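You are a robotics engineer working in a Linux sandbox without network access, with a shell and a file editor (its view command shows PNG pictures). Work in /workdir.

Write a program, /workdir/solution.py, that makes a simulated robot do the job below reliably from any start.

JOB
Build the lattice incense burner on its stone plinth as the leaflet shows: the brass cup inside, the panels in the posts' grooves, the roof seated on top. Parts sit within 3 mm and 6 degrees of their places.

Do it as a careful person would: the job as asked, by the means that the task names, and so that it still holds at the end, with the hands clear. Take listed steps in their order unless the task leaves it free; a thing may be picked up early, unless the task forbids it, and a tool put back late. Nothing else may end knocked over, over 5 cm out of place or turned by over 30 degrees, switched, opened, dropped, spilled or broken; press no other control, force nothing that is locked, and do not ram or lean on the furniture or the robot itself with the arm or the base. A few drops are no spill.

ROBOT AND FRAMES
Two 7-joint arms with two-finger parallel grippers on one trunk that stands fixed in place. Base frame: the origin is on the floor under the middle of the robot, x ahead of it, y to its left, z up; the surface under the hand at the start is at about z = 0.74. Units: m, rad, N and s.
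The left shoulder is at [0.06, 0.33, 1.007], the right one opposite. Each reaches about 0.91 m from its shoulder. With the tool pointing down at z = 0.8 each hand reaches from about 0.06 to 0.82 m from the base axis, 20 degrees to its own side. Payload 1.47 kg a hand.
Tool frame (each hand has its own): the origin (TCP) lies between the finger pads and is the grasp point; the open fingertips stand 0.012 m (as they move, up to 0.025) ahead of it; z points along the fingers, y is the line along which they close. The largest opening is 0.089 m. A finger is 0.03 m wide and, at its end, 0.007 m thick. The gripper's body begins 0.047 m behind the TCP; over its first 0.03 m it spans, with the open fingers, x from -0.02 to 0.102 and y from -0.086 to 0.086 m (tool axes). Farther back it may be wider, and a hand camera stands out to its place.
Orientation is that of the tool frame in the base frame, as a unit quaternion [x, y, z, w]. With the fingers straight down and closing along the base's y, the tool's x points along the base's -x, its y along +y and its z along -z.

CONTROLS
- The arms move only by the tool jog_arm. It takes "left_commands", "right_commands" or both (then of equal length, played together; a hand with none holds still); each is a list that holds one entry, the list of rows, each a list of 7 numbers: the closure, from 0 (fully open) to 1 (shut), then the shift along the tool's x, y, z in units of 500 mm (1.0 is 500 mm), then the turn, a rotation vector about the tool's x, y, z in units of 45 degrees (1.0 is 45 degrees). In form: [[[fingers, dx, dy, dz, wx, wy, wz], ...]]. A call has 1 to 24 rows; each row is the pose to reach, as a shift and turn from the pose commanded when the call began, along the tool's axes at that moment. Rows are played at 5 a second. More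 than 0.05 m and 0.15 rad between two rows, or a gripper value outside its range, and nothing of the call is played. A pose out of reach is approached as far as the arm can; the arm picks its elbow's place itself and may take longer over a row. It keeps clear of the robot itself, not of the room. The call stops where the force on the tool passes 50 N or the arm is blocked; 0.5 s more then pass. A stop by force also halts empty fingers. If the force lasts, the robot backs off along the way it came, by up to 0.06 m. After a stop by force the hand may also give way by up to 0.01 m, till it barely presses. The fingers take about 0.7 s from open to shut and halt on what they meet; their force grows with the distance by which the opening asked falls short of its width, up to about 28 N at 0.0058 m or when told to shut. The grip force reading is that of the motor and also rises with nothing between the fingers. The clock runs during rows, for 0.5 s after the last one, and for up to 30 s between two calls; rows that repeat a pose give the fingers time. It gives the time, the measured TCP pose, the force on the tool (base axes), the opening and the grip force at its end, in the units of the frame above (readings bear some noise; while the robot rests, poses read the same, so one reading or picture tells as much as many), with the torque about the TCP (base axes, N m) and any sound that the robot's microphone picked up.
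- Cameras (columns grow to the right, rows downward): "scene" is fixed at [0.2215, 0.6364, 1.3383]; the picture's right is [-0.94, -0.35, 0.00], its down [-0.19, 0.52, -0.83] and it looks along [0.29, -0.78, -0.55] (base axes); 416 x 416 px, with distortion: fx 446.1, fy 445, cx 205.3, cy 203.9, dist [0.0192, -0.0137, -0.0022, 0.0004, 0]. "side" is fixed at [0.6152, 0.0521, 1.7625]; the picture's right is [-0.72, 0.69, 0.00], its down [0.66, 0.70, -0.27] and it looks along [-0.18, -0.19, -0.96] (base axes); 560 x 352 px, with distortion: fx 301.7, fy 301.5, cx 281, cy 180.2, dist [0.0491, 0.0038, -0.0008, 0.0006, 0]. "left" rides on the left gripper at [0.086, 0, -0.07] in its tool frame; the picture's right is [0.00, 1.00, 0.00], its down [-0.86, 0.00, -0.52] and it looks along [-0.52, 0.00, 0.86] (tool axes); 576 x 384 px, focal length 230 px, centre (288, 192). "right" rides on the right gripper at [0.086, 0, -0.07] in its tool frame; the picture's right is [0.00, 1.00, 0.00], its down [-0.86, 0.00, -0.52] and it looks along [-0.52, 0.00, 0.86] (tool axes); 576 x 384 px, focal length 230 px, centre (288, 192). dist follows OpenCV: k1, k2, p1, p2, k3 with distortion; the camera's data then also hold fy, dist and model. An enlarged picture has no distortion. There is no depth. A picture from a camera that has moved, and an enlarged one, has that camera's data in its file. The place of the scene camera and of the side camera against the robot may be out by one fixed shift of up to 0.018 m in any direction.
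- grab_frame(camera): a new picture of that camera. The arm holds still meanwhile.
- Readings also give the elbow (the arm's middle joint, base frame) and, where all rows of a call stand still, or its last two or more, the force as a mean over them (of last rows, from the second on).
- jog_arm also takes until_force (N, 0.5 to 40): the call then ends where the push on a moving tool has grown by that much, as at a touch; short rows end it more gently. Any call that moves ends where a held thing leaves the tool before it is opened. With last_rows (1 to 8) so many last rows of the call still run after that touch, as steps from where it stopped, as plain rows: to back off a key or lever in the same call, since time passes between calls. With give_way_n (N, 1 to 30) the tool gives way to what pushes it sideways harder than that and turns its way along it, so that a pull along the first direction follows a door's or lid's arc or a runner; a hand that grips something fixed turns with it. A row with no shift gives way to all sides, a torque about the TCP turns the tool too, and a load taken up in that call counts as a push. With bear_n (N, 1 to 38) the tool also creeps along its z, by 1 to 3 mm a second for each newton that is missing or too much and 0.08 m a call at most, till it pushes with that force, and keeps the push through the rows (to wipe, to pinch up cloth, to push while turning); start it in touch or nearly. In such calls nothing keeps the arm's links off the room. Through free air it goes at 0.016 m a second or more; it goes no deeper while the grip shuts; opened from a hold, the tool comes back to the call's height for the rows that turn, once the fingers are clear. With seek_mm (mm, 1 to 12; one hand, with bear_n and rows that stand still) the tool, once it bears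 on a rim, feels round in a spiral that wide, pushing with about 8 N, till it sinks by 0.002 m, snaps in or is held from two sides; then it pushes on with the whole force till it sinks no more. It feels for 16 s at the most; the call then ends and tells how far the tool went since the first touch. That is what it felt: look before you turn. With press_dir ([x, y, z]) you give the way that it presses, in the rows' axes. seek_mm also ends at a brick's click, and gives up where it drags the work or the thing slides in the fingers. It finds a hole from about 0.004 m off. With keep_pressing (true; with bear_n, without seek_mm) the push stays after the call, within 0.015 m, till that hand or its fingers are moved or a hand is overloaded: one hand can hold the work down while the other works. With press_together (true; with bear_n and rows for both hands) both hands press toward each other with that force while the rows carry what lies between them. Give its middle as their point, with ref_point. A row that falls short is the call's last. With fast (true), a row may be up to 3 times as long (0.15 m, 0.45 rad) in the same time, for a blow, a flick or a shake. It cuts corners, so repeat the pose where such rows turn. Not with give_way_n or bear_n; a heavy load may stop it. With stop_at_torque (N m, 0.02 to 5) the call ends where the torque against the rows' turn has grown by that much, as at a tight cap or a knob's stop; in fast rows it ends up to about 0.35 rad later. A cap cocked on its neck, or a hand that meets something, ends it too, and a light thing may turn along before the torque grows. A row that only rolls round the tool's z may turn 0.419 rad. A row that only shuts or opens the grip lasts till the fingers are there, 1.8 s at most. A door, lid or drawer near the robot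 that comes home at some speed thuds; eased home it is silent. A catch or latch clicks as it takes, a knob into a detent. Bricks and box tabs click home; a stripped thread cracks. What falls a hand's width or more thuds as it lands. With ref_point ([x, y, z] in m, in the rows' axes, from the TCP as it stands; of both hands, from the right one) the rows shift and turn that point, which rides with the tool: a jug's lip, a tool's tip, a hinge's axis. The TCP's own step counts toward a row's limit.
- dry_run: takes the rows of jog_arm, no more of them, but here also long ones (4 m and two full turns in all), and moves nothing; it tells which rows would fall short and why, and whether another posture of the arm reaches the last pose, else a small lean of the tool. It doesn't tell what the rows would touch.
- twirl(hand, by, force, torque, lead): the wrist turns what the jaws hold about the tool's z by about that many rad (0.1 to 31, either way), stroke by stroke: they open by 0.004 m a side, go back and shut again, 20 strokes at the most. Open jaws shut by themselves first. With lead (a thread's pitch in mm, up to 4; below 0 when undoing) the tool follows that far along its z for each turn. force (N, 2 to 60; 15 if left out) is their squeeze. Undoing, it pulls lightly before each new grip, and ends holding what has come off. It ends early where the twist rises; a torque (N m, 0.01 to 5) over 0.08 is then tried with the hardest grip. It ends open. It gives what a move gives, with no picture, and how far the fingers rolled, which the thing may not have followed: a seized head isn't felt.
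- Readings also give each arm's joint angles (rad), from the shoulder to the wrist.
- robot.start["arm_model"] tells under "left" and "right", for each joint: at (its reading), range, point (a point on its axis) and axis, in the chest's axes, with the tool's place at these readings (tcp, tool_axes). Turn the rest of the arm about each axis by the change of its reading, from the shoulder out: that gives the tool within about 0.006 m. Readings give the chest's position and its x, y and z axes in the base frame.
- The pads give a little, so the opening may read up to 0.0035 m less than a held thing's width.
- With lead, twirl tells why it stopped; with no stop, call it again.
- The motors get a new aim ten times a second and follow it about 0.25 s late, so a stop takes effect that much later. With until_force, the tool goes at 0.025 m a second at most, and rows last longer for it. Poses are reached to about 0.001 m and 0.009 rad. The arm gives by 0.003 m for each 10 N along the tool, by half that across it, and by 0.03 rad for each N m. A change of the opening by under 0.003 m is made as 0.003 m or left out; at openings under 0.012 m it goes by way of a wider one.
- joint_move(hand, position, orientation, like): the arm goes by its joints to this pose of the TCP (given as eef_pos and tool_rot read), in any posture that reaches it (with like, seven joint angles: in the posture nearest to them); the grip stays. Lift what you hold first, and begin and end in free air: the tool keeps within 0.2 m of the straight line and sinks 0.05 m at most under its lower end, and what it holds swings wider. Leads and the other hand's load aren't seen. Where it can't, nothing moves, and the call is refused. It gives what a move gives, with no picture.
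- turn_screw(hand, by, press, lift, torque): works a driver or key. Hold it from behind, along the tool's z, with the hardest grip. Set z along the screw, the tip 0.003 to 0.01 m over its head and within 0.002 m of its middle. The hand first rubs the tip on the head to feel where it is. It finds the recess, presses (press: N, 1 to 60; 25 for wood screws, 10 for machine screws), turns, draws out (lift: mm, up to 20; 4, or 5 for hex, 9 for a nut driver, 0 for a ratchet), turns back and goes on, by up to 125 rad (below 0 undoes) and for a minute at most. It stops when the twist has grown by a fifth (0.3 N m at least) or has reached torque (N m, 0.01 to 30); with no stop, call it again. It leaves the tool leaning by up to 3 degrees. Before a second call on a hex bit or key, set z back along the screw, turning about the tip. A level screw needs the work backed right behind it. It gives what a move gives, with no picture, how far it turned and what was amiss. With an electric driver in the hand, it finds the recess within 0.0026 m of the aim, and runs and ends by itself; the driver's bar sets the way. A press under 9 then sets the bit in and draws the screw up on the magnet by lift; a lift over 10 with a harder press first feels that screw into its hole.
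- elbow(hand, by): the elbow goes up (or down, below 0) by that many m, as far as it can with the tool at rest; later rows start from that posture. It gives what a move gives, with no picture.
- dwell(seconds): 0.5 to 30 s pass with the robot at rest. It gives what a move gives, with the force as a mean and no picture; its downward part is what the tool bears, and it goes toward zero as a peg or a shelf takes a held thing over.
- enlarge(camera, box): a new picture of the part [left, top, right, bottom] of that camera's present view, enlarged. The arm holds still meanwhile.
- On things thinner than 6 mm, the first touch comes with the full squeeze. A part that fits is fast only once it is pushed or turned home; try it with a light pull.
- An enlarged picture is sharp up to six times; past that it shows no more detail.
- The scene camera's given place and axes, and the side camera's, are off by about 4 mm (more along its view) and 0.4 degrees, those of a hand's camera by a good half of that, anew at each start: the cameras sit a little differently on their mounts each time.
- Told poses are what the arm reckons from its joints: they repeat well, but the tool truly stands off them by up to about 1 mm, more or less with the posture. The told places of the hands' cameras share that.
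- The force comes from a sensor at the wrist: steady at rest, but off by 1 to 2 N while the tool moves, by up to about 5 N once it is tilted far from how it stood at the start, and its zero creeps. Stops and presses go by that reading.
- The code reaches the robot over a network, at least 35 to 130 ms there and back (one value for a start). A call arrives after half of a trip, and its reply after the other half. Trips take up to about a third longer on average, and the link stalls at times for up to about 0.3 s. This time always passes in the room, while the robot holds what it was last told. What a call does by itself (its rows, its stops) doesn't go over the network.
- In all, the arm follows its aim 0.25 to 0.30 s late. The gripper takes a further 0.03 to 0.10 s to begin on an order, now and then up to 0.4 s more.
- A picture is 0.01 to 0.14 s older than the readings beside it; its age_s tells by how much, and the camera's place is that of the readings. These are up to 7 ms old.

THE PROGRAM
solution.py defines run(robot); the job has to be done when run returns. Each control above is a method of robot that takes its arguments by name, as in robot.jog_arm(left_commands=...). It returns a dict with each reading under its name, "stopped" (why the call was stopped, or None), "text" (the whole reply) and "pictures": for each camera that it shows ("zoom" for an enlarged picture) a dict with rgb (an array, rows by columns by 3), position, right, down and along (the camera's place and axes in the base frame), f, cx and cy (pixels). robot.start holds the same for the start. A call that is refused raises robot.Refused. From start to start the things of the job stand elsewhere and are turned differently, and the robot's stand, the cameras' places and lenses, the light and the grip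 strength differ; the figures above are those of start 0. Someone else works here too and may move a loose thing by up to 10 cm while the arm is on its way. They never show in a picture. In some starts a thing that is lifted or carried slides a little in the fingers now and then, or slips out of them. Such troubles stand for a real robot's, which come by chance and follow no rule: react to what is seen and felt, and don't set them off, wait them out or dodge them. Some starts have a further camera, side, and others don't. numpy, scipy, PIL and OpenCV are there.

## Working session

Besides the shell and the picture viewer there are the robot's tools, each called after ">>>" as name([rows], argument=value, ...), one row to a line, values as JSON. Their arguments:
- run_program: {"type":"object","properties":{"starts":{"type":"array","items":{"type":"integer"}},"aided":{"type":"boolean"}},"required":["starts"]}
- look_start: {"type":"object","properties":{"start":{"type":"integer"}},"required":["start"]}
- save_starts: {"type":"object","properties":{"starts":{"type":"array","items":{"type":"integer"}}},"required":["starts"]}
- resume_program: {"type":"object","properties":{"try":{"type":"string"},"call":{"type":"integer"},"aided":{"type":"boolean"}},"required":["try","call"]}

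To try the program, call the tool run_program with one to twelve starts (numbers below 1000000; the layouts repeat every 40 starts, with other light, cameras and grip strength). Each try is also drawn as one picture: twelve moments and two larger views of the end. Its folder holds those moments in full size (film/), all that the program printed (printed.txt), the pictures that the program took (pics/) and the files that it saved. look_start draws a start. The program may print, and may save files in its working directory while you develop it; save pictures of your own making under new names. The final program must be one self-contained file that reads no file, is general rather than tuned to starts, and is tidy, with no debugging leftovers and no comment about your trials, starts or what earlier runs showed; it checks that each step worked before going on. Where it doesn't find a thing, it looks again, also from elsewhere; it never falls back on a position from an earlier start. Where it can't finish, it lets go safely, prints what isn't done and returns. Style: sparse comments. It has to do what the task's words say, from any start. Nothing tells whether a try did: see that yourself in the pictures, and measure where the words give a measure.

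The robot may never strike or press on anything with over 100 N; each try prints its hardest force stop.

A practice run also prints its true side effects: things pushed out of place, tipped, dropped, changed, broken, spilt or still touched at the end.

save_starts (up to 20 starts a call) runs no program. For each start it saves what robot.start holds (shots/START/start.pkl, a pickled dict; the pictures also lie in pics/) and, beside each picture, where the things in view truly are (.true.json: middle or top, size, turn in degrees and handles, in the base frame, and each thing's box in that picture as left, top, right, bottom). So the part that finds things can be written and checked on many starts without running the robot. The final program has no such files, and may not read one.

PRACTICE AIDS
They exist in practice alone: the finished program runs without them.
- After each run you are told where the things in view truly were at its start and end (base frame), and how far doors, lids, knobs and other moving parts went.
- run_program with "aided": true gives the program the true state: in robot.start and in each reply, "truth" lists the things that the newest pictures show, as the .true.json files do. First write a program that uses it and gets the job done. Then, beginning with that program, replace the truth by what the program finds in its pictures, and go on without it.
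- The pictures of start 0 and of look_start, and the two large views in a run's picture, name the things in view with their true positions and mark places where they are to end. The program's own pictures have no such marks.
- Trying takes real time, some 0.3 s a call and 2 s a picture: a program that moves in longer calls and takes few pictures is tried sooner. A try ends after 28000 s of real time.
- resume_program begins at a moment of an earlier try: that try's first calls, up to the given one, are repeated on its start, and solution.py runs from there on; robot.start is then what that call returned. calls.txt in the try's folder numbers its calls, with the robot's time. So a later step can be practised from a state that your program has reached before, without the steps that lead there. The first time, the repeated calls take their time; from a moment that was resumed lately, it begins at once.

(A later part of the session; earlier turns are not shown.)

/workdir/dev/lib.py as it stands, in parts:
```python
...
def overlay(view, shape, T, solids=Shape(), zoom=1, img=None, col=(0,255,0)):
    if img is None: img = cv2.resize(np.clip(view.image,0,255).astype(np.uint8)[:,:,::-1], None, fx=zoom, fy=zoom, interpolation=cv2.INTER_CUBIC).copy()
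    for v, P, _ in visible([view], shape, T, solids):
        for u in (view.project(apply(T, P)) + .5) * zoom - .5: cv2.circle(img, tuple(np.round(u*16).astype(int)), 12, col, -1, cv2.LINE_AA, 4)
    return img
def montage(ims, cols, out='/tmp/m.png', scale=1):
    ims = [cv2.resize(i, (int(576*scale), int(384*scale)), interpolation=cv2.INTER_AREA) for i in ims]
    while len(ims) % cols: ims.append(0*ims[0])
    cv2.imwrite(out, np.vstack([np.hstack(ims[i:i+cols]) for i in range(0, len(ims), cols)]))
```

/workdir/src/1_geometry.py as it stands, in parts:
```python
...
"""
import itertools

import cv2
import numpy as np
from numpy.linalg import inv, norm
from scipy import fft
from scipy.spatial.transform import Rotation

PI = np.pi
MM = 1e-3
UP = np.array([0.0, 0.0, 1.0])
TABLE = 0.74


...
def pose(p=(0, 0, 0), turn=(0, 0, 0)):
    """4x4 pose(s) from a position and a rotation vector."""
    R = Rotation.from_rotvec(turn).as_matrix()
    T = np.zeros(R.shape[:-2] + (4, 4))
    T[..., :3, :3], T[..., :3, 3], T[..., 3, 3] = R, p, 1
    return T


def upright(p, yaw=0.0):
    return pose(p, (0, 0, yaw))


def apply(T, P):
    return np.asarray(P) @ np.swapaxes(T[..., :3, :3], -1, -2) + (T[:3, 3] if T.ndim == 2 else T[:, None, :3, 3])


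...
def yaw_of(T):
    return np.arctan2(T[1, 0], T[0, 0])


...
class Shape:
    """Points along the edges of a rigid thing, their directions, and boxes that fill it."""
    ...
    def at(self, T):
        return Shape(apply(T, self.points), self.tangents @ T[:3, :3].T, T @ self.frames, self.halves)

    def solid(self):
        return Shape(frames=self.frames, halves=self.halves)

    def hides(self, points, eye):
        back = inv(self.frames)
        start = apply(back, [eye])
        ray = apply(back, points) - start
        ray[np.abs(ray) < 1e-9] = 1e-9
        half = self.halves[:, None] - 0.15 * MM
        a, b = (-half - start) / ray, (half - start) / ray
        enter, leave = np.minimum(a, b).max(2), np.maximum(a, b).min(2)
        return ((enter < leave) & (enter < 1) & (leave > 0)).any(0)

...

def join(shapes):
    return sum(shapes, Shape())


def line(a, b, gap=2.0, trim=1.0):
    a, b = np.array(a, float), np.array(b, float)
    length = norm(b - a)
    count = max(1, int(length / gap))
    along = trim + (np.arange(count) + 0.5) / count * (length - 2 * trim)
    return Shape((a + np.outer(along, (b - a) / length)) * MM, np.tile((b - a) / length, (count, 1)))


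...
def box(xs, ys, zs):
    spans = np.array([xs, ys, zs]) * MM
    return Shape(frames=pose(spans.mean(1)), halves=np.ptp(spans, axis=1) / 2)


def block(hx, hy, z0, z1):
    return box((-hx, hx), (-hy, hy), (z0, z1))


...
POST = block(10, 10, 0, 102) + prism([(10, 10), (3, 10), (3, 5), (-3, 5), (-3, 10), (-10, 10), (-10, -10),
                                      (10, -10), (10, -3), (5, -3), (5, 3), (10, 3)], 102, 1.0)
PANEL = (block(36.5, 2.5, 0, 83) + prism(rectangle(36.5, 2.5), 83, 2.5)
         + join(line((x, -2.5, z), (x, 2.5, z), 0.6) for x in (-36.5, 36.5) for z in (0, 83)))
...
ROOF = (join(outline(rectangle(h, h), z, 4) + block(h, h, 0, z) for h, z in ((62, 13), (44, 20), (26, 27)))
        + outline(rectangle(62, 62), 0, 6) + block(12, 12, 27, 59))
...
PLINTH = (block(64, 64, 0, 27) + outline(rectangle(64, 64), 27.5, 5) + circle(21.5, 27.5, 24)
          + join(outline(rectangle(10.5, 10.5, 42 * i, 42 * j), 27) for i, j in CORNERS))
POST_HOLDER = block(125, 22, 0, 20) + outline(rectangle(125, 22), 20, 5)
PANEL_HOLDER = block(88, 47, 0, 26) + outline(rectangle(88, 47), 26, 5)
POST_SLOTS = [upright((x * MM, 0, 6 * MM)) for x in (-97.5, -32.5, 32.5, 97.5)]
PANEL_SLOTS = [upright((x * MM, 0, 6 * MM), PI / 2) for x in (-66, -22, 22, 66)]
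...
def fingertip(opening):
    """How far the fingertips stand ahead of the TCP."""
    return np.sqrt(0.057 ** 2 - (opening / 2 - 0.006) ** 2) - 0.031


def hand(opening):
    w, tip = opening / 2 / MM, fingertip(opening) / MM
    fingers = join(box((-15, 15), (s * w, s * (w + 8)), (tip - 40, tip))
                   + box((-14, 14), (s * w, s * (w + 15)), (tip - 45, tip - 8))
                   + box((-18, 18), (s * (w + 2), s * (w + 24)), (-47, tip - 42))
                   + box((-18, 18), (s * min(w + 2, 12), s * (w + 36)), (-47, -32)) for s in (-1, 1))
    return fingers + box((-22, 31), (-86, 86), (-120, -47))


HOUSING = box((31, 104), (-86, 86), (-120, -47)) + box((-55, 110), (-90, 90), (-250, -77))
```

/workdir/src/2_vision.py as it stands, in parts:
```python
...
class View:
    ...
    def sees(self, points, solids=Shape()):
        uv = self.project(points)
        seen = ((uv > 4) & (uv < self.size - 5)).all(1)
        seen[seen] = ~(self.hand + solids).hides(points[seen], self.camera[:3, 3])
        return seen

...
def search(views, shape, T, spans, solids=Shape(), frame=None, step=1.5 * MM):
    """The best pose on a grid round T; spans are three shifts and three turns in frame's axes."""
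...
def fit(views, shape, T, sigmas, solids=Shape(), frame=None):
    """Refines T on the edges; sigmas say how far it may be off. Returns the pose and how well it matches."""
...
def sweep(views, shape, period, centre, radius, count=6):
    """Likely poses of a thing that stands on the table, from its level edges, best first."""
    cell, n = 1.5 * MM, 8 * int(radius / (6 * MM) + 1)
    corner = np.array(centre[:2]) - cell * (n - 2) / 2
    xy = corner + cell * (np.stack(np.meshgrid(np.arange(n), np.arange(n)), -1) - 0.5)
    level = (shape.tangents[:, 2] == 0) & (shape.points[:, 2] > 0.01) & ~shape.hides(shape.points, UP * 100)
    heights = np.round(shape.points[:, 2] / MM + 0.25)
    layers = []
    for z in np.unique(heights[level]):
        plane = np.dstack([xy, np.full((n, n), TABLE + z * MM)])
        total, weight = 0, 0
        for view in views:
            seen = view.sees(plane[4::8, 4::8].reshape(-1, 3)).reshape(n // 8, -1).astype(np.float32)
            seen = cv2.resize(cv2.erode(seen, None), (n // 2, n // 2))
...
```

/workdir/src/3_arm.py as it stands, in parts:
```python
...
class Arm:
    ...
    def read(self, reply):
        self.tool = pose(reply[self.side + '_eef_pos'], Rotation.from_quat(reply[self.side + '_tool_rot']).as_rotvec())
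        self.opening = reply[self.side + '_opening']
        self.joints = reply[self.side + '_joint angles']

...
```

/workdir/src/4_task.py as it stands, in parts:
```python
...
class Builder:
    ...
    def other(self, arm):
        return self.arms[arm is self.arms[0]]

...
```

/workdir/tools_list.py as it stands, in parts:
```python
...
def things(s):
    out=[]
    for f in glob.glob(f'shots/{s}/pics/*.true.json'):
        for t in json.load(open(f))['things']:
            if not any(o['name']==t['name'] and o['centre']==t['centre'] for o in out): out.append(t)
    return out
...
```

```bash
cd /workdir; cat src/4_task.py; cat dev/dbg.py
```

```text
# ---------------------------------------------------------------- the job

class Kind:
    """A kind of part. Lengths in mm: width between the fingers, their gape on the way in, the
    fingertips' height over its underside, how far it must rise to come free and how deep it is
    set in. It can be gripped from so many sides and seated in so many turns."""

    def __init__(self, name, shape, seats, width, gape, tips, lift, depth, sides, turns):
        self.name, self.shape, self.seats, self.sides, self.turns = name, shape, seats, sides, turns
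        self.width, self.gape, self.tips, self.lift, self.depth = np.array([width, gape, tips, lift, depth]) * MM
        self.round = shape is CUP


KINDS = cup, post, panel, roof = (
    Kind('cup', CUP, [CUP_SEAT], 40, 62, 8, 15, 6, 12, 12),
    Kind('post', POST, POST_SEATS, 20, 42, 68, 22, 18, 4, 1),
    Kind('panel', PANEL, PANEL_SEATS, 5, 24, 50, 28, 84, 2, 2),
    Kind('roof', ROOF, [ROOF_SEAT], 24, 52, 30, 15, 6, 8, 4))


class Thing:
    def __init__(self, shape, T, kind=None, holder=None):
        self.shape, self.T, self.kind, self.holder = shape, T, kind, holder
        self.seat, self.seated, self.tries = None, False, 0

    def placed(self):
        return self.shape.at(self.T)


def quarter_turns(T):
    return [T @ upright((0, 0, 0), k * PI / 2) for k in range(4)]


class Builder:
    def __init__(self, robot):
        self.arms = [Arm(robot, 'left'), Arm(robot, 'right')]
        self.plinth, self.parts, self.holders = None, [], []
        self.arm = self.part = self.held = None

    # ---- what stands where

    def world(self, *without):
        things = [self.plinth, *self.holders, *self.parts]
        return join(t.placed() for t in things if t and t not in without and not (t is self.part and self.held is not None))

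    def burner(self):
        """The plinth with the parts that are seated, in the plinth's frame."""
        return PLINTH + join(p.shape.at(inv(self.plinth.T) @ p.T) for p in self.parts if p.seated)

    def best_of(self, views, shape, period, centre, radius, test=lambda T: True):
        fits = []
        for T in sweep(views, shape, period, centre, radius):
            if test(T):
                T = search(views, shape, T, (3 * MM, 3 * MM, 0, 0, 0, 0.03 * (period > 0.1)))
                fits.append(fit(views, shape, T, (3 * MM, 3 * MM, MM, 0, 0, 0.05 * (period > 0.1))))
        return max(fits, key=lambda f: f[1], default=(None, 0.0))

    def find_free(self, views, kind, centre, radius):
        """The cup or the roof, standing on the table."""
        def coloured(T):
            red, green, blue = colour(views, apply(T, circle(*((16, 22) if kind is cup else (5, 50)), 12).points))
            return min(red, green) > 1.25 * blue if kind is cup else red > 1.8 * green

        T, match = self.best_of(views, kind.shape, 0.01 if kind.round else PI / 2, centre, radius, coloured)
        return T if match > 0.45 else None

    def survey(self):
        views = []
        for x, ys in ((0.60, (0.44, 0.25, 0.06)), (0.46, (0.58, 0.35, 0.12))):
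            for arm in self.arms:
                for y in ys:
                    self.travel(arm, pointing((x, y * arm.sign, 1.06), 0, 0.42))
                    views.append(arm.look())
            T, match = self.best_of(views, PLINTH, PI / 2, (0.55, 0), 0.42)
            if match < 0.45:
                continue
            free = [self.find_free(views, kind, T[:3, 3], 0.54) for kind in (cup, roof)]
            racks = [self.best_of(views, holder + join(shape.at(s) for s in slots), PI, T[:3, 3], 0.48)
                     for holder, shape, slots in RACKS]
            if all(f is not None for f in free) and min(match for _, match in racks) > 0.3:
                break
        else:
            raise Trouble('the kit was not found')
        self.plinth = Thing(PLINTH, T @ upright((0, 0, 0), wrap(yaw_of(T), PI / 2) - yaw_of(T)))
        self.parts = [Thing(kind.shape, T, kind) for kind, T in zip((cup, roof), free)]
        for kind, (shape, _, slots), (T, _) in zip((post, panel), RACKS, racks):
            self.holders.append(Thing(shape, T))
            self.parts += [Thing(kind.shape, T @ slot, kind, self.holders[-1]) for slot in slots]

    def locate(self, view, part, span=6 * MM):
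        """Measures a part that stands about where it was last seen. Returns whether it is there."""
        solids, turn = self.world(part).solid(), 0 if part.kind.round else 0.08
        T = search([view], part.shape, part.T, (span, span, 0, 0, 0, turn), solids)
        starts = quarter_turns(T) if part.kind is post else [T]
        T, match = max((fit([view], part.shape, T, (3 * MM, 3 * MM, MM, 0.004, 0.004, turn), solids) for T in starts),
                       key=lambda f: f[1])
        if match > 0.45:
            part.T = T
        return match > 0.45

    def find_again(self, part):
        """Looks round for a part that is not where it was, with its holder if it has one."""
        thing = part.holder or part
        members = [p for p in self.parts if p.holder is thing]
        shape = thing.shape + join(p.shape.at(inv(thing.T) @ p.T) for p in members)
        centre, views = thing.T[:3, 3], []
        for radius, offsets in ((0.24, (0.08, -0.08)), (0.42, (0.25, -0.25))):
            for dy in offsets:
                arm = self.nearest(centre + [0, dy, 0])
                self.travel(arm, arm.over(centre + [0, dy, 0], 0.36), OPEN)
                views.append(arm.look())
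            if members:
                T, match = self.best_of(views, shape, 2 * PI, centre, radius)
                T = T if match > 0.3 else None
            else:
                T = self.find_free(views, part.kind, centre, radius)
            if T is not None:
                for p in members:
                    p.T = T @ inv(thing.T) @ p.T
                thing.T = T
                return
        raise Trouble(f'the {part.kind.name} was not found again')

    def read_grooves(self):
        posts = [p for p in self.parts if p.kind is post]
        for part in posts:
            for _ in range(2):
                top = apply(part.T, (0, 0, 0.102))
                arm = self.nearest(top)
                self.travel(arm, arm.over(top, 0.17), OPEN)
                if self.locate(arm.look(part.placed().points), part):
                    break
                self.find_again(part)

    def measure_plinth(self, arm):
        for tilt, distance in ((0.5, 0.26), (0.7, 0.3), (0.35, 0.3)):
            self.travel(arm, arm.over(apply(self.plinth.T, (0, 0, 0.028)), distance, tilt), OPEN)
            if not arm.calibrated:
                arm.calibrate()
            view = arm.look(self.plinth.placed().points)
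            T = search([view], PLINTH, self.plinth.T, (6 * MM, 6 * MM, 0, 0, 0, 0.04))
            T, match = fit([view], PLINTH, T, (3 * MM, 3 * MM, 3 * MM, 0, 0, 0.05))
            if match > 0.5:
                self.plinth.T = T
                if arm.calibrated:
                    return

    def fault(self, part, seat):
        """How far a part is off its seat, as a share of what is allowed."""
        off = inv(self.plinth.T @ seat) @ part.T
        middle = np.array([0, 0, part.shape.points[:, 2].max() / 2])
        turn = 0 if part.kind.round else wrap(yaw_of(off), 2 * PI / part.kind.turns)
        return max(norm(apply(off, middle) - middle) / (3 * MM), np.hypot(lean_of(off), turn) / np.radians(6))

    def inspect(self, arm):
        """Looks at the burner and measures every seated part; one that sits badly counts as not seated."""
        seated = [p for p in self.parts if p.seated]
        closed = any(p.kind is roof for p in seated)
        self.travel(arm, arm.over(apply(self.plinth.T, (0, 0, 0.1)), 0.24, 0.5), OPEN)
        view = arm.look(self.burner().at(self.plinth.T).points)
        T, match = fit([view], PLINTH, self.plinth.T, (2 * MM, 2 * MM, MM, 0, 0, 0.01), self.world(self.plinth).solid())
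        self.shift_burner(T)
        views = [view] + self.side_views(arm)
        for part in seated:
            if closed and part.kind is not roof:
                continue
            solids = self.world(part).solid()
            sigmas = {cup: (2 * MM, 2 * MM, MM, 0.02, 0.02, 0), post: (0.3 * MM, 0.3 * MM, 0.3 * MM, 0.015, 0.015, 0.03),
                      panel: (MM, MM, 0.5 * MM, 0.02, 0.02, 0.02), roof: (2 * MM, 2 * MM, 2 * MM, 0.03, 0.03, 0.03)}[part.kind]
            T = search(views, part.shape, self.plinth.T @ part.seat, (2 * MM, 2 * MM, 0, 0, 0, 0), solids, step=MM)
            part.T, match = fit(views, part.shape, T, sigmas, solids)
            part.seated = match > 0.35 and self.fault(part, part.seat) < 0.9

    # ---- moving about

    def other(self, arm):
        return self.arms[arm is self.arms[0]]

    def nearest(self, point):
        return min(self.arms, key=lambda arm: norm(point - arm.shoulder))

    def room(self, T, opening, points):
        """Distance from the hand at T, and from what it holds, to the points."""
        body = hand(opening) + HOUSING + (self.part.shape.at(self.held).solid() if self.held is not None else Shape())
        return body.at(T).distance(points)

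    def make_room(self, arm, goal):
        """Sends the other arm to rest, unless it watches from where it is not in the way."""
        other = self.other(arm)
        watching = self.plinth and norm(other.aim - self.lookout(other)) < 0.03
        apart = watching and arm.sign * (goal[1, 3] - self.plinth.T[1, 3]) > -0.06 and norm((goal - other.aim)[:3, 3]) > 0.2
        if not apart and norm(other.aim - other.rest) > 0.05:
            self.go(other, other.rest)

    def travel(self, arm, goal, opening=None):
        self.make_room(arm, goal)
        self.go(arm, goal, opening)

    def go(self, arm, goal, opening=None):
        """Goes to the goal over whatever is in the way."""
        points, width = self.world().points[::2], max(arm.opening, opening or 0)
        margin = min(0.02, 0.9 * self.room(arm.aim, arm.opening, points), 0.9 * self.room(goal, width, points))
        for z in np.arange(min(arm.aim[2, 3], goal[2, 3]), 1.12, 0.015):
            route = [arm.aim] + [arm.within_reach(raised(T, max(0, z - T[2, 3]))) for T in (arm.aim, goal)] + [goal]
            if all(self.room(T, width, points) > (margin if k < 0.02 else 0.02)
                   for T in arm.way(route[1], route[2], 0.015)
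                   for k in [min(norm(T - route[0]), norm(T - goal))]):
                break
        for a, b in zip(route, route[1:]):
            guarded = b is goal and self.room(goal, width, points) < 0.03
            if norm(b - a) > 1e-4 and arm.move(b, 0.04 if self.held is None else 0.03, 8 if guarded else None):
                arm.move(a)
                raise Trouble(f'the {arm.side} hand met something')
            if opening:
                arm.grip(opening)

    # ---- picking and placing

    def plans(self, part, seat):
        """Ways to bring the part to the seat, easiest first: cost, arm, the tool's pose on the part, the goal."""
        kind, found = part.kind, []
        for arm, tilt, side in itertools.product(self.arms, np.arange(0.1, 0.85, 0.07).tolist() + [0], range(kind.sides)):
            z = kind.tips + fingertip(kind.width) * np.cos(tilt) + 0.017 * np.sin(tilt)
            grip = pointing((0, 0, z), 2 * PI * side / kind.sides, tilt)
            taking = arm.strain(part.T @ grip, kind.lift) + abs(tilt - 0.1) + tilt ** 2
            for turn in range(kind.turns if taking < np.inf else 0):
                goal = seat @ upright((0, 0, 0), 2 * PI * turn / kind.turns)
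                found.append((taking + arm.strain(self.plinth.T @ goal @ grip, kind.depth + 0.006), arm, grip, goal))
        return sorted((f for f in found if f[0] < np.inf), key=lambda f: f[0])

    def plan(self, part, seat):
        """The easiest of the plans that leave the hand room, or an infinite cost."""
        points, rooms, best = self.world(part).points, {}, (np.inf, None, None, None)
        for cost, arm, grip, goal in self.plans(part, seat):
            if cost > best[0]:
                break
            if id(grip) not in rooms:
                rooms[id(grip)] = min(self.room(part.T @ grip @ pose(-back * UP), part.kind.gape, points) for back in (0, 0.03, 0.06))
            cost += 50 * max(0, 0.012 - rooms[id(grip)])
            if rooms[id(grip)] > 0.003 and cost < best[0]:
                best = cost, arm, grip, goal
        return best

    def choose(self, kind):
        """The next part of this kind and its seat, so that all of them can be reached."""
        for part in self.parts:
            if part.kind is kind and part.seat is not None and not part.seated:
                return part, part.seat
        parts = [p for p in self.parts if p.kind is kind and p.seat is None]
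        seats = [s for s in kind.seats if not any(p.seat is s for p in self.parts)]
        costs = [[min(self.plan(part, seat)[0], 9) for part in parts] for seat in seats]
        order = min(itertools.permutations(range(len(parts))), key=lambda o: sum(costs[s][p] ** 2 for s, p in enumerate(o)))
        return parts[order[0]], seats[0]

    def take(self, arm, part, grip):
        kind = part.kind
        self.travel(arm, arm.within_reach(part.T @ grip @ pose(-0.06 * UP)), kind.gape)
        before = part.T
        if not self.locate(arm.look(part.placed().points), part):
            raise Trouble(f'the {kind.name} is not where it was')
        if norm(turn_of(inv(before) @ part.T)) > 0.5:
            raise Trouble(f'the {kind.name} faces another way')
        arm.move(part.T @ grip @ pose(-0.035 * UP))
        if arm.move(part.T @ grip, 0.01, touch=6) or not self.locate(arm.look(part.placed().points), part):
            arm.move(raised(arm.aim, 0.06), 0.02)
            raise Trouble(f'the fingers did not get round the {kind.name}')
        arm.move(part.T @ grip)
        arm.grip(0)
        if abs(arm.opening - kind.width) > 3 * MM:
            arm.grip(kind.gape)
            arm.move(raised(arm.aim, 0.06), 0.02)
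            raise Trouble(f'the {kind.name} was not gripped')
        held = inv(arm.tool) @ part.T
        self.part, self.held = part, self.centred(held, inv(grip))
        arm.move(raised(arm.aim, kind.lift), 0.01)

    @staticmethod
    def centred(held, meant):
        """The pads centre and square a part; along them it stays as it stood."""
        pitch = turn_of(held @ inv(meant))[1]
        T = pose(turn=(0, pitch, 0)) @ meant
        T[:3, 3] = held[:3, 3] * [1, 0, 1]
        return T

    def measure_held(self, arm, views):
        """Measures the part in the fingers, in case it has slid."""
        part, tool = self.part, views[0].tool
        frame, solids = upright(tool[:3, 3], heading_of(tool)), self.world().solid()
        spin = {cup: 0, roof: 0.1}.get(part.kind, 0.004)
        sigmas = (2 * MM, 0.4 * MM, 2 * MM, {cup: 0.01, roof: 0.01}.get(part.kind, 0.004), 0.03, spin)
        T, match = fit(views, part.shape, tool @ self.held, sigmas, solids, frame)
        slid = search(views, part.shape, T, (0.012, 0, 0.015, 0, 0.3, 0), solids, frame, 2 * MM)
        slid, better = fit(views, part.shape, slid, sigmas, solids, frame)
        if better > match + 0.08:
            T, match = slid, better
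        if match < 0.3 or abs(arm.opening - part.kind.width) > 3 * MM:
            raise Trouble(f'the {part.kind.name} is no longer held well')
        self.held = inv(tool) @ T

    def fit_burner(self, views, span=0.0):
        solids = self.part.shape.at(self.arm.tool @ self.held).solid() if self.held is not None else Shape()
        T = search(views, self.burner(), self.plinth.T, (span, span, span, 0, 0, 0), solids)
        T, match = fit(views, self.burner(), T, (2 * MM, 2 * MM, 0.5 * MM + span / 2, 0, 0, 0.005), solids)
        return T if match > 0.3 else None

    def side_views(self, arm, *subjects):
        """Pictures by the other hand, with its camera's place corrected so that the burner fits them."""
        other = self.other(arm)
        if norm(other.aim - self.lookout(other)) > 0.03:
            self.go(other, self.lookout(other), OPEN)
        views = [other.look(points) for points in (self.burner().at(self.plinth.T).points, *subjects)]
        for view in views:
            view.hand += (hand(arm.opening) + HOUSING).at(arm.tool)
        T = self.fit_burner(views[:1], 3 * MM)
        if T is None:
            return []
        for view in views:
            view.camera = self.plinth.T @ inv(T) @ view.camera
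        return views

    def lookout(self, arm):
        """From where this hand watches the burner, slantwise to both of its sides."""
        heading = arm.sign * np.radians(115)
        return pointing(apply(upright(self.plinth.T[:3, 3], heading), (0.31, 0, 0.26)), heading, -0.5)

    def shift_burner(self, T):
        for part in self.parts:
            if part.seated:
                part.T = T @ inv(self.plinth.T) @ part.T
        self.plinth.T = T

    def mouth(self, goal):
        """The seat in the world, moved to where the tops of the posts round it stand."""
        T = self.plinth.T @ goal
        posts = [p for p in self.parts if p.kind is post and p.seated]
        near = [p for p in posts if norm(p.T[:2, 3] - T[:2, 3]) < 0.07]
        if self.part.kind not in (panel, roof) or not near:
            return T
        meant = np.array([apply(self.plinth.T @ p.seat, (0, 0, 0.102))[:2] @ [1, 1j] for p in near])
        tops = np.array([apply(p.T, (0, 0, 0.102))[:2] @ [1, 1j] for p in near])
        shift, turn = (tops - meant).mean(), np.angle(((tops - tops.mean()) * (meant - meant.mean()).conj()).sum())
        return pose((shift.real, shift.imag, 0)) @ T @ upright((0, 0, 0), turn)

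    def sight(self, arm):
        held = self.part.shape.at(arm.tool @ self.held).points
        views = [arm.look(held), arm.look(self.burner().at(self.plinth.T).points, 0.005)]
        T = self.fit_burner(views)
        if T is not None:
            self.shift_burner(T)
        self.measure_held(arm, views[:1] + self.side_views(arm, held)[1:])

    def put(self, arm, goal):
        """Lowers the held part into its seat by touch; where it catches, it is lifted and aimed anew."""
        kind = self.part.kind

        def tool(height, nudge=(0, 0)):
            return raised(self.mouth(goal) @ pose((*nudge, 0)), height) @ inv(self.held)

        def height():
            return (arm.tool @ self.held)[2, 3] - self.mouth(goal)[2, 3]

        def lower(to, step, force):
            return height() > to and arm.move(raised(arm.aim, to - height()), step, force)

        self.travel(arm, arm.within_reach(tool(kind.depth + 0.022)))
        self.sight(arm)
        for nudge in np.array([(0, 0), (0, 0), (1, 0), (-1, 0), (0, 1), (0, -1), (0, 0)]) * MM:
            arm.move(tool(kind.depth + 0.006), 0.01)
            self.sight(arm)
            arm.move(tool(kind.depth + 0.003, nudge), 0.01)
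            lower(max(kind.depth - 0.008, -0.003), 0.001, 3)
            if height() < kind.depth - 0.003:
                lower(0.005, 0.003, 8)
                lower(-0.003, 0.001, 7)
                if height() > 1.5 * MM:
                    lower(-0.002, 0.001, 14)
            self.sight(arm)
            if height() < 2 * MM:
                return
            arm.move(raised(arm.aim, kind.depth + 0.006 - height()), 0.01)
        raise Trouble(f'the {kind.name} did not go in')

    def release(self, arm):
        part = self.part
        part.T = arm.tool @ self.held
        self.held = None
        arm.grip(part.kind.gape)
        arm.move(arm.within_reach(raised(arm.aim, 0.05)), 0.02)

    def get_ready(self, arm, source, target, kind):
        """Changes the arm's posture if a joint would come to its end on the way."""
        def above(T):
            return arm.within_reach(raised(T, 1.0 - T[2, 3]))

        route = [above(source), source, above(source), above(target), raised(target, kind.depth + 0.006), target]
        self.make_room(arm, target)
        self.make_room(arm, source)
        if not arm.can_follow(route):
            self.travel(arm, arm.rest)
            arm.unwind()
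            if not arm.can_follow(route):
                raise Trouble(f'the {kind.name} is out of reach')

    def install(self, part, seat):
        _, arm, grip, goal = self.plan(part, seat)
        if arm is None:
            raise Trouble(f'the {part.kind.name} is out of reach')
        self.arm = arm
        if not arm.calibrated:
            self.measure_plinth(arm)
        self.get_ready(arm, part.T @ grip, self.plinth.T @ goal @ grip, part.kind)
        self.take(arm, part, grip)
        self.put(arm, goal)
        self.release(arm)
        part.seat, part.seated, part.holder = seat, True, None
        self.inspect(arm)

    def build(self):
        self.survey()
        for arm in self.arms[::-1]:
            self.measure_plinth(arm)
        self.read_grooves()
        while True:
            kind = next((k for k in KINDS if any(p.kind is k and not p.seated for p in self.parts)), None)
            if kind is None:
                return
            part, seat = self.choose(kind)
            part.tries += 1
            if part.tries > 4:
                raise Trouble(f'the {kind.name} could not be seated')
            try:
                self.install(part, seat)
            except Trouble as trouble:
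                self.recover(part, trouble)

    def recover(self, part, trouble):
        arm = self.arm
        if self.held is not None:
            arm.play([arm.aim] * 4)
            if arm.opening > part.kind.width - 3 * MM:
                raise trouble
            self.held = None
            arm.move(arm.within_reach(raised(arm.aim, 0.04)), 0.02)
        top = apply(part.T, (0, 0, part.kind.tips))
        self.travel(arm, arm.over(top, 0.2), OPEN)
        if not self.locate(arm.look(part.placed().points, 0.03), part, 0.015):
            self.find_again(part)


RACKS = ((POST_HOLDER, block(10, 10, 0, 102) + prism(rectangle(10, 10), 102, 1.5), POST_SLOTS), (PANEL_HOLDER, PANEL, PANEL_SLOTS))


def run(robot):
    builder = Builder(robot)
    try:
        builder.build()
    except Trouble as trouble:
        print('Not finished:', trouble)
    if builder.held is None:
        for arm in builder.arms:
            builder.go(arm, arm.rest)


# ================= development only
import sys as _sys, time as _time, pickle as _pickle, traceback as _tb
np.set_printoptions(precision=2, suppress=True, linewidth=200)
_LOG = open('log.txt', 'w'); _N = dict(call=0, pic=0, fit=0, depth=0)
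def log(*a): print('%4d' % _N['call'], ' ' * _N['depth'] + ' '.join(str(x) for x in a), file=_LOG); _LOG.flush()
def _p(T): return '(%.1f %.1f %.1f|%.1f %.1f)' % (*(T[:3, 3] * 1e3), np.degrees(yaw_of(T)), np.degrees(lean_of(T)))
_names = {id(v): k for k, v in dict(POST=POST, PANEL=PANEL, CUP=CUP, ROOF=ROOF, PLINTH=PLINTH).items()}
_fit = fit
def fit(views, shape, T, sigmas, solids=Shape(), frame=None):
    R, q = _fit(views, shape, T, sigmas, solids, frame)
    who = _sys._getframe(1).f_code.co_name
    if who == '<genexpr>': who = _sys._getframe(2).f_code.co_name
    if who != 'best_of':
        F = T if frame is None else frame; d = inv(F) @ R @ inv(T) @ F
        log('fit', who, _names.get(id(shape), '?'), 'pic', [v.n for v in views], 'q %.2f' % q, _p(R), 'd', np.r_[d[:3, 3], turn_of(d)] * 1e3)
        for v in views:
            for _, P, _t in visible([v], shape, R, solids): v.marks.append(v.project(apply(R, P)))
    return R, q
_vinit = View.__init__; _views = []
def _init(self, picture, mount, opening):
    _vinit(self, picture, mount, opening); self.n = _N['pic']; _N['pic'] += 1; self.marks = []
    _views.append(dict(n=self.n, jpg=cv2.imencode('.jpg', picture['rgb'][:, :, ::-1], [1, 97])[1], pic={k: v for k, v in picture.items() if k != 'rgb'}, mount=mount, opening=opening, marks=self.marks, call=_N['call']))
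View.__init__ = _init
def _trace(cls, name, show=lambda *a: ''):
    f = getattr(cls, name)
    def g(self, *a, **k):
        log('>', name, show(self, *a)); _N['depth'] += 1
        try: return f(self, *a, **k)
        except Trouble as e: log('! TROUBLE', e); raise
        finally: _N['depth'] -= 1
    setattr(cls, name, g)
for _n in ('sight', 'survey', 'find_again', 'read_grooves', 'measure_plinth', 'inspect', 'release', 'recover', 'set_down', 'rescue', 'hand_over', 'find_fallen', 'stand_up'):
    if hasattr(Builder, _n): _trace(Builder, _n, lambda s, *a: ' '.join(str(np.round(x.joints, 1)) for x in s.arms) if _n else '')
_trace(Builder, 'take', lambda s, arm, part, grip, *a: '%s %s %s tilt %.2f twist %.2f stretch %.3f' % (arm.side, part.kind.name, _p(part.T), PI - lean_of(part.T @ grip), arm.twist(part.T @ grip), arm.stretch(part.T @ grip)))
_trace(Builder, 'put', lambda s, arm, goal, *a: '%s twist %.2f stretch %.3f' % (_p(s.plinth.T @ goal), arm.twist(s.plinth.T @ goal @ inv(s.held)), arm.stretch(raised(s.plinth.T @ goal @ inv(s.held), s.part.kind.depth))))
_best = Builder.best_of
def _b(self, views, shape, *a, **k):
    T, q = _best(self, views, shape, *a, **k); log('best_of', _names.get(id(shape), '?'), 'q %.2f' % q, None if T is None else _p(T), [v.n for v in views]); return T, q
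Builder.best_of = _b
_play = Arm.play
def _pl(self, poses, **o):
    r = _play(self, poses, **o)
    e = inv(poses[-1]) @ self.tool
    if r or o or norm(e[:3, 3]) > .002 or norm(turn_of(e)) > .02:
        log('move', self.side, o, 'to', _p(poses[-1]), 'err', (self.tool[:3, 3] - poses[-1][:3, 3]) * 1e3, '%.0f mrad' % (norm(turn_of(e)) * 1e3), 'open %.1f' % (self.opening * 1e3), np.round(self.joints, 1) if norm(e[:3, 3]) > .01 and not o else '', (r or '')[:110].replace('the force on the tool changed by as much as was asked', 'TOUCH').split('; the comm')[0])
    return r
Arm.play = _pl
class _Robot:
    def __init__(s, r): s.r, s.start, s.Refused = r, r.start, r.Refused
    def __getattr__(s, n):
        def f(**k):
            _N['call'] += 1; rep = getattr(s.r, n)(**k)
            if n == 'dry_run':
                log('DRY', rep['text'][:200].replace('\n', ' ')); return rep
            if n == 'joint_move': log('JOINT_MOVE', k['hand'], np.array(rep[k['hand'] + '_joint angles']))
            for l in rep['text'].split('\n'):
                if l and not l.startswith(('left', 'right', 'chest', 'time', 'truth', 'stopped')) and n == 'jog_arm': log('TEXT', l[:200])
            if rep.get('truth') and _B and _B[0].held is not None and n == 'enlarge' and k['camera'] == _B[0].arm.side and _sys._getframe(2).f_code.co_name == 'sight':
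                b = _B[0]; T = b.arm.tool @ b.held; mid = apply(T, (0, 0, b.part.shape.points[:, 2].max() / 2 if b.part.kind is not roof else .0295))
                t = min(rep['truth'], key=lambda t: norm(t['centre'] - mid)); tag = (t['name'], tuple(t['centre']))
                if tag != _N.get('tag'): log('TRUTH', t['name'], 'minus believed', (t['centre'] - mid) * 1e3, 'yaw %.0f tilt %d' % (t['yaw'], t['tilt']), _p(T))
                _N['tag'] = tag
            if rep.get('truth'): _N['truth'] = rep['truth']
            return rep
        return f
def _mid(part, T): return apply(T, (0, 0, part.shape.points[:, 2].max() / 2 if part.kind is not roof else .0295))
_loc = Builder.locate
def _l(self, view, part, *a, **k):
    r = _loc(self, view, part, *a, **k)
    if _N.get('truth'):
        mid = _mid(part, part.T); t = min(_N['truth'], key=lambda t: norm(t['centre'] - mid))
        log('LOCATE', r, t['name'], 'minus believed', (t['centre'] - mid) * 1e3, 'yaw %.0f tilt %d' % (t['yaw'], t['tilt']), _p(part.T))
    return r
Builder.locate = _l
_run = run; _binit = Builder.__init__; _B = []
def _bi(self, robot): _binit(self, robot); _B.append(self)
Builder.__init__ = _bi
def run(robot):
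    t0 = _time.process_time()
    try: _run(_Robot(robot))
    except Exception: log(_tb.format_exc()); print('CRASH')
    for p in _B[0].parts: log('end', p.kind.name, _p(p.T), p.seat is not None and 'fault %.2f' % _B[0].fault(p, p.seat), 'tries', p.tries)
    log('cpu %.0f' % (_time.process_time() - t0))
    _pickle.dump(_views, open('views.pkl', 'wb'))
```

```bash
cd /workdir; cat dev/lib.py dev/sum.py dev/show.py dev/k1.py dev/t3.py tools_list.py; ls runs | tail -30; cp -r src src_v1
```

```text
import glob, pickle, time, sys, json
exec(''.join(open(f).read() for f in sorted(glob.glob('/workdir/src/*.py'))))
np.set_printoptions(precision=3, suppress=True, linewidth=220)
def overlay(view, shape, T, solids=Shape(), zoom=1, img=None, col=(0,255,0)):
    if img is None: img = cv2.resize(np.clip(view.image,0,255).astype(np.uint8)[:,:,::-1], None, fx=zoom, fy=zoom, interpolation=cv2.INTER_CUBIC).copy()
    for v, P, _ in visible([view], shape, T, solids):
        for u in (view.project(apply(T, P)) + .5) * zoom - .5: cv2.circle(img, tuple(np.round(u*16).astype(int)), 12, col, -1, cv2.LINE_AA, 4)
    return img
def montage(ims, cols, out='/tmp/m.png', scale=1):
    ims = [cv2.resize(i, (int(576*scale), int(384*scale)), interpolation=cv2.INTER_AREA) for i in ims]
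    while len(ims) % cols: ims.append(0*ims[0])
    cv2.imwrite(out, np.vstack([np.hstack(ims[i:i+cols]) for i in range(0, len(ims), cols)]))
# one line per run: troubles, retries, minimal matches
import sys,glob,re
for d in sorted(sum((glob.glob(f'/workdir/runs/{a}*') for a in sys.argv[1:]),[])):
    L=open(d+'/log.txt').read().split('\n'); ev=[]; cur=''; n=0; last=''
    for l in L:
        m=re.search(r'> take (\w)\w+ (\w+)',l)
        if m: cur=m[2]
        if '> put' in l: n=0
        if '> sight' in l:
            n+=1
            if n>3 and n%2==0: ev.append(f'retry-{cur}@{l[:4].strip()}')
        if 'TROUBLE' in l:
            t=l.split('TROUBLE ')[1]
            if t!=last: ev.append(f'[{cur}@{l[:4].strip()}: '+re.sub(r'the |stopped in row.*?\): |; the comm.*|; comm.*','',t)[:50]+']')
            last=t
        elif '>' in l: last=''
        if 'Traceback' in l: ev.append('CRASH')
    ends=[l for l in L if ' end ' in l]; f=[float(x) for l in ends for x in re.findall(r'fault ([\d.]+)',l)]
    print(d.split('/')[-1],'placed',len(f),'worst %.2f'%max(f,default=0),L[-2].split()[0],'calls',' '.join(L[-2].split()[1:]),' '.join(ev))
# show.py run cols scale n... : pictures of a run with the fitted edges (n<0 or 'n-' : no marks)
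exec(open('/workdir/dev/lib.py').read())
V=pickle.load(open(glob.glob(f'/workdir/runs/{sys.argv[1]}*')[0]+'/views.pkl','rb')); ims=[]
for a in sys.argv[4:]:
    v=V[int(a.rstrip('-'))]; img=cv2.imdecode(v['jpg'],1)
    if not a.endswith('-'):
        for m in v['marks']:
            for u in m: cv2.circle(img,tuple(np.round(u*16).astype(int)),10,(0,255,0),-1,cv2.LINE_AA,4)
    cv2.putText(img,a,(4,16),0,.6,(0,255,255),2); ims.append(img)
montage(ims,int(sys.argv[2]),scale=float(sys.argv[3]))
exec(open('/workdir/dev/lib.py').read())
import re
def load(d):
    V=pickle.load(open(d+'/views.pkl','rb')); out=[]
    for v in V:
        pic=dict(v['pic']); pic['rgb']=cv2.imdecode(v['jpg'],1)[:,:,::-1]; out.append((pic,v['mount'],v['opening']))
    return out
for d in sorted(glob.glob('runs/020*'))[:12]:
    V=[View(*a) for a in load(d)[:6]]
    P=[[float(x) for x in re.search(r'\((\S+) (\S+) (\S+)\|(\S+)',l).groups()] for l in open(d+'/log.txt') if 'best_of' in l][:5]
    T=[upright(np.array(p[:3])*MM,np.radians(p[3])) for p in P]
    def c(vs,pts):
        s=[sample(v.image,v.project(pts[v.sees(pts)])[None])[0] for v in vs if v.sees(pts).any()]
        if not s: return '   -    -    - '
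        l=np.log(np.concatenate(s)+8); return '%5.2f %5.2f %4.1f'%tuple(np.median(np.c_[l[:,0]-l[:,1],l[:,2]-l[:,1],l.mean(1)],axis=0))
    tab=apply(T[0],circle(110,0).points)
    posts=np.concatenate([apply(T[3]@s,line((0,0,40),(0,0,100)).points) for s in POST_SLOTS])
    pan=np.concatenate([apply(T[4]@s,line((-30,0,80),(30,0,80)).points) for s in PANEL_SLOTS])
    print(d[-7:],'tabL',c(V[:3],tab),'R',c(V[3:],tab),'|post',c(V,posts),'|hold',c(V,apply(T[3],line((-120,17,20),(120,17,20)).points)),'|pan',c(V,pan),'|plinth',c(V,apply(T[0],circle(50,28).points)),'|cup',c(V,apply(T[1],circle(14,20).points)))
exec(open('/workdir/dev/lib.py').read())
sys.path.insert(0,'dev'); from layouts import layout
class Fake: pass
for s in range(40):
    r=Fake(); r.start=pickle.load(open(f'shots/{s}/start.pkl','rb')); B=Builder(r)
    C,posts,panels,c,ro=layout(s); B.plinth=Thing(PLINTH,upright((*C,.74)))
    for k,L in zip(KINDS,([c],posts,panels,[ro])):
        B.parts+=[Thing(k.shape,upright((*t['centre'][:2],t['foot_top_z'][0]),np.radians(t['yaw'])),k) for t in L]
    out=[]; t0=time.time()
    for k in KINDS:
        for _ in k.seats:
            if not any(p.kind is k and p.seat is None for p in B.parts): out.append('?'); continue
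            p,seat=B.choose(k)
            try:
                _,a,g,goal=B.plan(p,seat); out.append('%s%.2f'%(a.side[0],PI-lean_of(g)))
            except AttributeError: out.append('XXXXX')
            p.seat=seat; p.T=B.plinth.T@seat
    if any(o=='XXXXX' or float(o[1:] or 0)>.35 for o in out): print(s,C,' '.join(out),'%.1f'%(time.time()-t0))
import json,pickle,sys,glob
def things(s):
    out=[]
    for f in glob.glob(f'shots/{s}/pics/*.true.json'):
        for t in json.load(open(f))['things']:
            if not any(o['name']==t['name'] and o['centre']==t['centre'] for o in out): out.append(t)
    return out
if __name__=='__main__':
  for s in range(40):
    d=pickle.load(open(f'shots/{s}/start.pkl','rb'))
    T=things(s)
    def g(n):
        r=[t for t in T if t['name']==n]
        return '%6.3f %6.3f %4d'%(*r[0]['centre'][:2],r[0]['yaw']) if r else '       ---        '
    print('%2d'%s,'|'.join(g(n) for n in ['stone plinth','brass ash cup','stepped roof','panel holder','post holder','leaflet']),len(d['pictures']), 'L%.2f %.2f R%.2f %.2f'%(*d['left_eef_pos'][:2],*d['right_eef_pos'][:2]))
009_start36
009_start5
009_start8
010_start0
011_start0
012_start0
013_start0
014_start0
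015_start0
015_start26
015_start8
016_start0
016_start26
017_start26
018_start26
019_start1
019_start26
020_start10
020_start11
020_start12
020_start14
020_start15
020_start2
020_start3
020_start4
020_start5
020_start6
020_start7
020_start9
021_start5
```

View /workdir/start0/pics/000_scene.png

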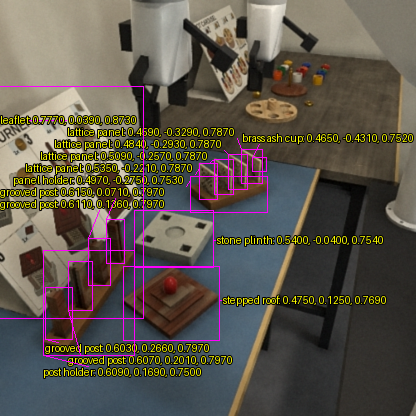

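```bash
cd /workdir; python - <<'EOF'
import re
s=open('src/1_geometry.py').read()
s=s.replace('''import itertools

import cv2
import numpy as np
from numpy.linalg import inv, norm
from scipy import fft
from scipy.spatial.transform import Rotation

PI = np.pi
MM = 1e-3
UP = np.array([0.0, 0.0, 1.0])
TABLE = 0.74
''','''import heapq
import itertools
from collections import namedtuple

import cv2
import numpy as np
from numpy.linalg import inv, norm
from scipy import fft, ndimage
from scipy.spatial.transform import Rotation

PI = np.pi
MM = 1e-3
UP = np.array([0.0, 0.0, 1.0])
TABLE = 0.74
CUBE = np.array([np.roll((s, a, b), k) for k in range(3) for a in (-1, 1) for b in (-1, 1) for s in np.linspace(-1, 1, 9)])
''')
s=s.replace('''def apply(T, P):''','''def spins(T, count):
    """T turned about its own z in so many equal steps."""
    return [T @ pose(turn=(0, 0, 2 * PI * k / count)) for k in range(count)]


def apply(T, P):''')
a=s.index('    def hides(self, points, eye):'); b=s.index('def join(shapes):')
s=s[:a]+'''    def hull(self):
        """Points along the edges of the boxes."""
        return apply(self.frames, CUBE * self.halves[:, None]).reshape(-1, 3)

    def middle(self):
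        hull = self.hull()
        return (hull.min(0) + hull.max(0)) / 2

    def entry(self, points, eye):
        """After what share of its length each ray from the eye to a point meets a box."""
        back = inv(self.frames)
        start = apply(back, [eye])
        ray = apply(back, points) - start
        ray[np.abs(ray) < 1e-9] = 1e-9
        half = self.halves[:, None] - 0.15 * MM
        a, b = (-half - start) / ray, (half - start) / ray
        enter, leave = np.minimum(a, b).max(2), np.maximum(a, b).min(2)
        return np.where((enter < leave) & (leave > 0), enter, np.inf).min(0, initial=np.inf)

    def distances(self, points):
        outside = np.abs(apply(inv(self.frames), points)) - self.halves[:, None]
        return norm(np.maximum(outside, 0), axis=2).min(0, initial=1.0)

    def near(self, other, reach):
        close = other.distances(self.frames[:, :3, 3]) < norm(self.halves, axis=1) + reach
        return Shape(frames=self.frames[close], halves=self.halves[close])

    def gap(self, other, enough=0.035):
        """Distance to the other shape, if it is less than enough."""
        a = self.near(other, enough)
        b = other.near(a, enough)
        return min(a.distances(b.hull()).min(initial=enough), b.distances(a.hull()).min(initial=enough))


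'''+s[b:]
a=s.index('def hand(opening):')
s=s[:a]+'''def hand(opening):
    w, tip = opening / 2 / MM, fingertip(opening) / MM
    links = ((15.5, w, w + 6.5, tip - 41, tip), (9, w, w + 13, tip - 45, tip - 6), (15, min(w + 2, 14), w + 20, -50, tip - 36),
             (7, w + 13, w + 32, tip - 60, tip - 42), (7, w + 30, w + 50, tip - 90, tip - 55))
    return (join(box((-x, x), (s * y0, s * y1), zs) for x, y0, y1, *zs in links for s in (-1, 1))
            + box((-24, 31), (-53, 53), (-100, -45)))


HOUSING = (box((-39, 39), (-55, 55), (-205, -85)) + box((-56, -30), (-17, 17), (-119, -80)) + box((28, 85), (-8, 8), (-128, -84))
           + box((68, 112), (-19, 19), (-104, -56)) + block(120, 120, -300, -205))
'''
s=s.replace('''POST_SLOTS = [''','''LEAFLET = (box((0, 6), (-210, 210), (0, 328)) + line((0, -210, 0), (0, 210, 0), 8)
           + join(line((0, y, 0), (0, y, 200), 6) for y in (-210, 210))).at(pose(turn=(0, 0.63, 0)))
TABLETOP = block(2000, 2000, -50, 0)
POST_SLOTS = [''')
open('src/1_geometry.py','w').write(s)
s=open('src/2_vision.py').read()
s=s.replace("seen[seen] = ~(self.hand + solids).hides(points[seen], self.camera[:3, 3])","seen[seen] = (self.hand + solids).entry(points[seen], self.camera[:3, 3]) > 1")
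s=s.replace("~shape.hides(shape.points, UP * 100)","(shape.entry(shape.points, UP * 100) > 1)")
open('src/2_vision.py','w').write(s)
EOF
cat >> dev/lib.py <<'EOF'
import re
def load(d, ns=None):
    V=pickle.load(open(glob.glob(f'/workdir/runs/{d}*')[0]+'/views.pkl','rb')); out=[]
    for v in (V if ns is None else [V[n] for n in ns]):
        pic=dict(v['pic']); pic['rgb']=cv2.imdecode(v['jpg'],1)[:,:,::-1]; out.append(View(pic,v['mount'],v['opening']))
    return out
def surveyed(d):
    P=[[float(x) for x in re.search(r'\((\S+) (\S+) (\S+)\|(\S+)',l).groups()] for l in open(glob.glob(f'/workdir/runs/{d}*')[0]+'/log.txt') if 'best_of' in l][:5]
    return [upright(np.array(p[:3])*MM,np.radians(p[3])) for p in P]
EOF
cat > dev/k2.py <<'EOF'
exec(open('/workdir/dev/lib.py').read())
sys.path.insert(0,'/workdir'); import tools_list
ims=[]
for d in sorted(glob.glob('runs/020*')):
    n=d.split('/')[1]; s=int(n.split('start')[1]); V=load(n if s!=1 else n+'/',range(6)); T=surveyed(n); t0=time.time()
    solids=(PLINTH.at(T[0])+ROOF.at(T[2])+(POST_HOLDER+join(POST.at(x) for x in POST_SLOTS)).at(T[3])+(PANEL_HOLDER+join(PANEL.at(x) for x in PANEL_SLOTS)).at(T[4])).solid()
    L=upright(T[0][:3,3]+[0.16,0,0])
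    L=search(V,LEAFLET,L,(0.08,0.18,0,0,0,0.15),solids,step=8*MM)
    L=search(V,LEAFLET,L,(0.008,0.012,0,0,0,0.03),solids,step=2*MM)
    L,q=fit(V,LEAFLET,L,(3*MM,3*MM,0,0,0,.02),solids)
    t=[t for t in tools_list.things(s) if t['name']=='leaflet'][0]
    print(s,'q %.2f'%q,(apply(L,LEAFLET.middle())-t['centre'])*1e3,'%.1f'%np.degrees(yaw_of(L)),t['yaw'],'%.1fs'%(time.time()-t0))
    ims.append(overlay(V[2],LEAFLET,L,solids))
montage(ims[:4],2)
EOF
python dev/k2.py
```

```text
Traceback (most recent call last):
  File "/workdir/dev/k2.py", line 11, in <module>
    t=[t for t in tools_list.things(s) if t['name']=='leaflet'][0]
      ~~~~~~~~~~~~~~~~~~~~~~~~~~~~~~~~~~~~~~~~~~~~~~~~~~~~~~~~~^^^
IndexError: list index out of range
```

```bash
cd /workdir; python - <<'EOF'
import tools_list
print([t['name'] for t in tools_list.things(10)], [t for t in tools_list.things(0) if t['name']=='leaflet'])
EOF
ls shots | wc -l; ls shots/10/pics; sed -i "s/t=\[t for t in tools_list.things(s) if t\['name'\]=='leaflet'\]\[0\]/t=([t for t in tools_list.things(s) if t['name']=='leaflet']+[dict(centre=np.nan,yaw=0)])[0]/" dev/k2.py; python dev/k2.py
```

```text
['brass ash cup', 'grooved post', 'grooved post', 'grooved post', 'grooved post', 'lattice panel', 'lattice panel', 'lattice panel', 'lattice panel', 'stepped roof', 'black thumb nut', 'brass collar', 'swivel cover', 'dark tier', 'panel holder', 'bottom tier'] [{'name': 'leaflet', 'centre': [0.777, 0.039, 0.873], 'size': [0.42, 0.193, 0.265], 'yaw': -88.0, 'tilt': 0, 'foot_top_z': [0.74, 1.005], 'box': [144, 228, 309, 362]}]
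40
000_left.json
000_left.png
000_left.true.json
000_right.json
000_right.png
000_right.true.json
000_scene.json
000_scene.png
000_scene.true.json
000_side.json
000_side.png
000_side.true.json
10 q 0.62 [nan nan nan] 3.4 0 1.1s
11 q 0.75 [nan nan nan] 3.5 0 0.8s
12 q 0.75 [nan nan nan] 0.5 0 0.8s
14 q 0.60 [nan nan nan] 6.2 0 0.8s
15 q 0.79 [nan nan nan] 1.7 0 0.8s
2 q 0.67 [ 1.469  0.577 -3.551] -4.4 -94.0 1.1s
3 q 0.65 [nan nan nan] -0.5 0 1.0s
4 q 0.60 [nan nan nan] 5.3 0 0.9s
5 q 0.73 [nan nan nan] 2.6 0 0.7s
6 q 0.68 [nan nan nan] 3.7 0 1.0s
7 q 0.78 [nan nan nan] 4.5 0 0.8s
9 q 0.67 [ 5.545 -3.394 -0.551] -1.5 -91.0 1.0s
```

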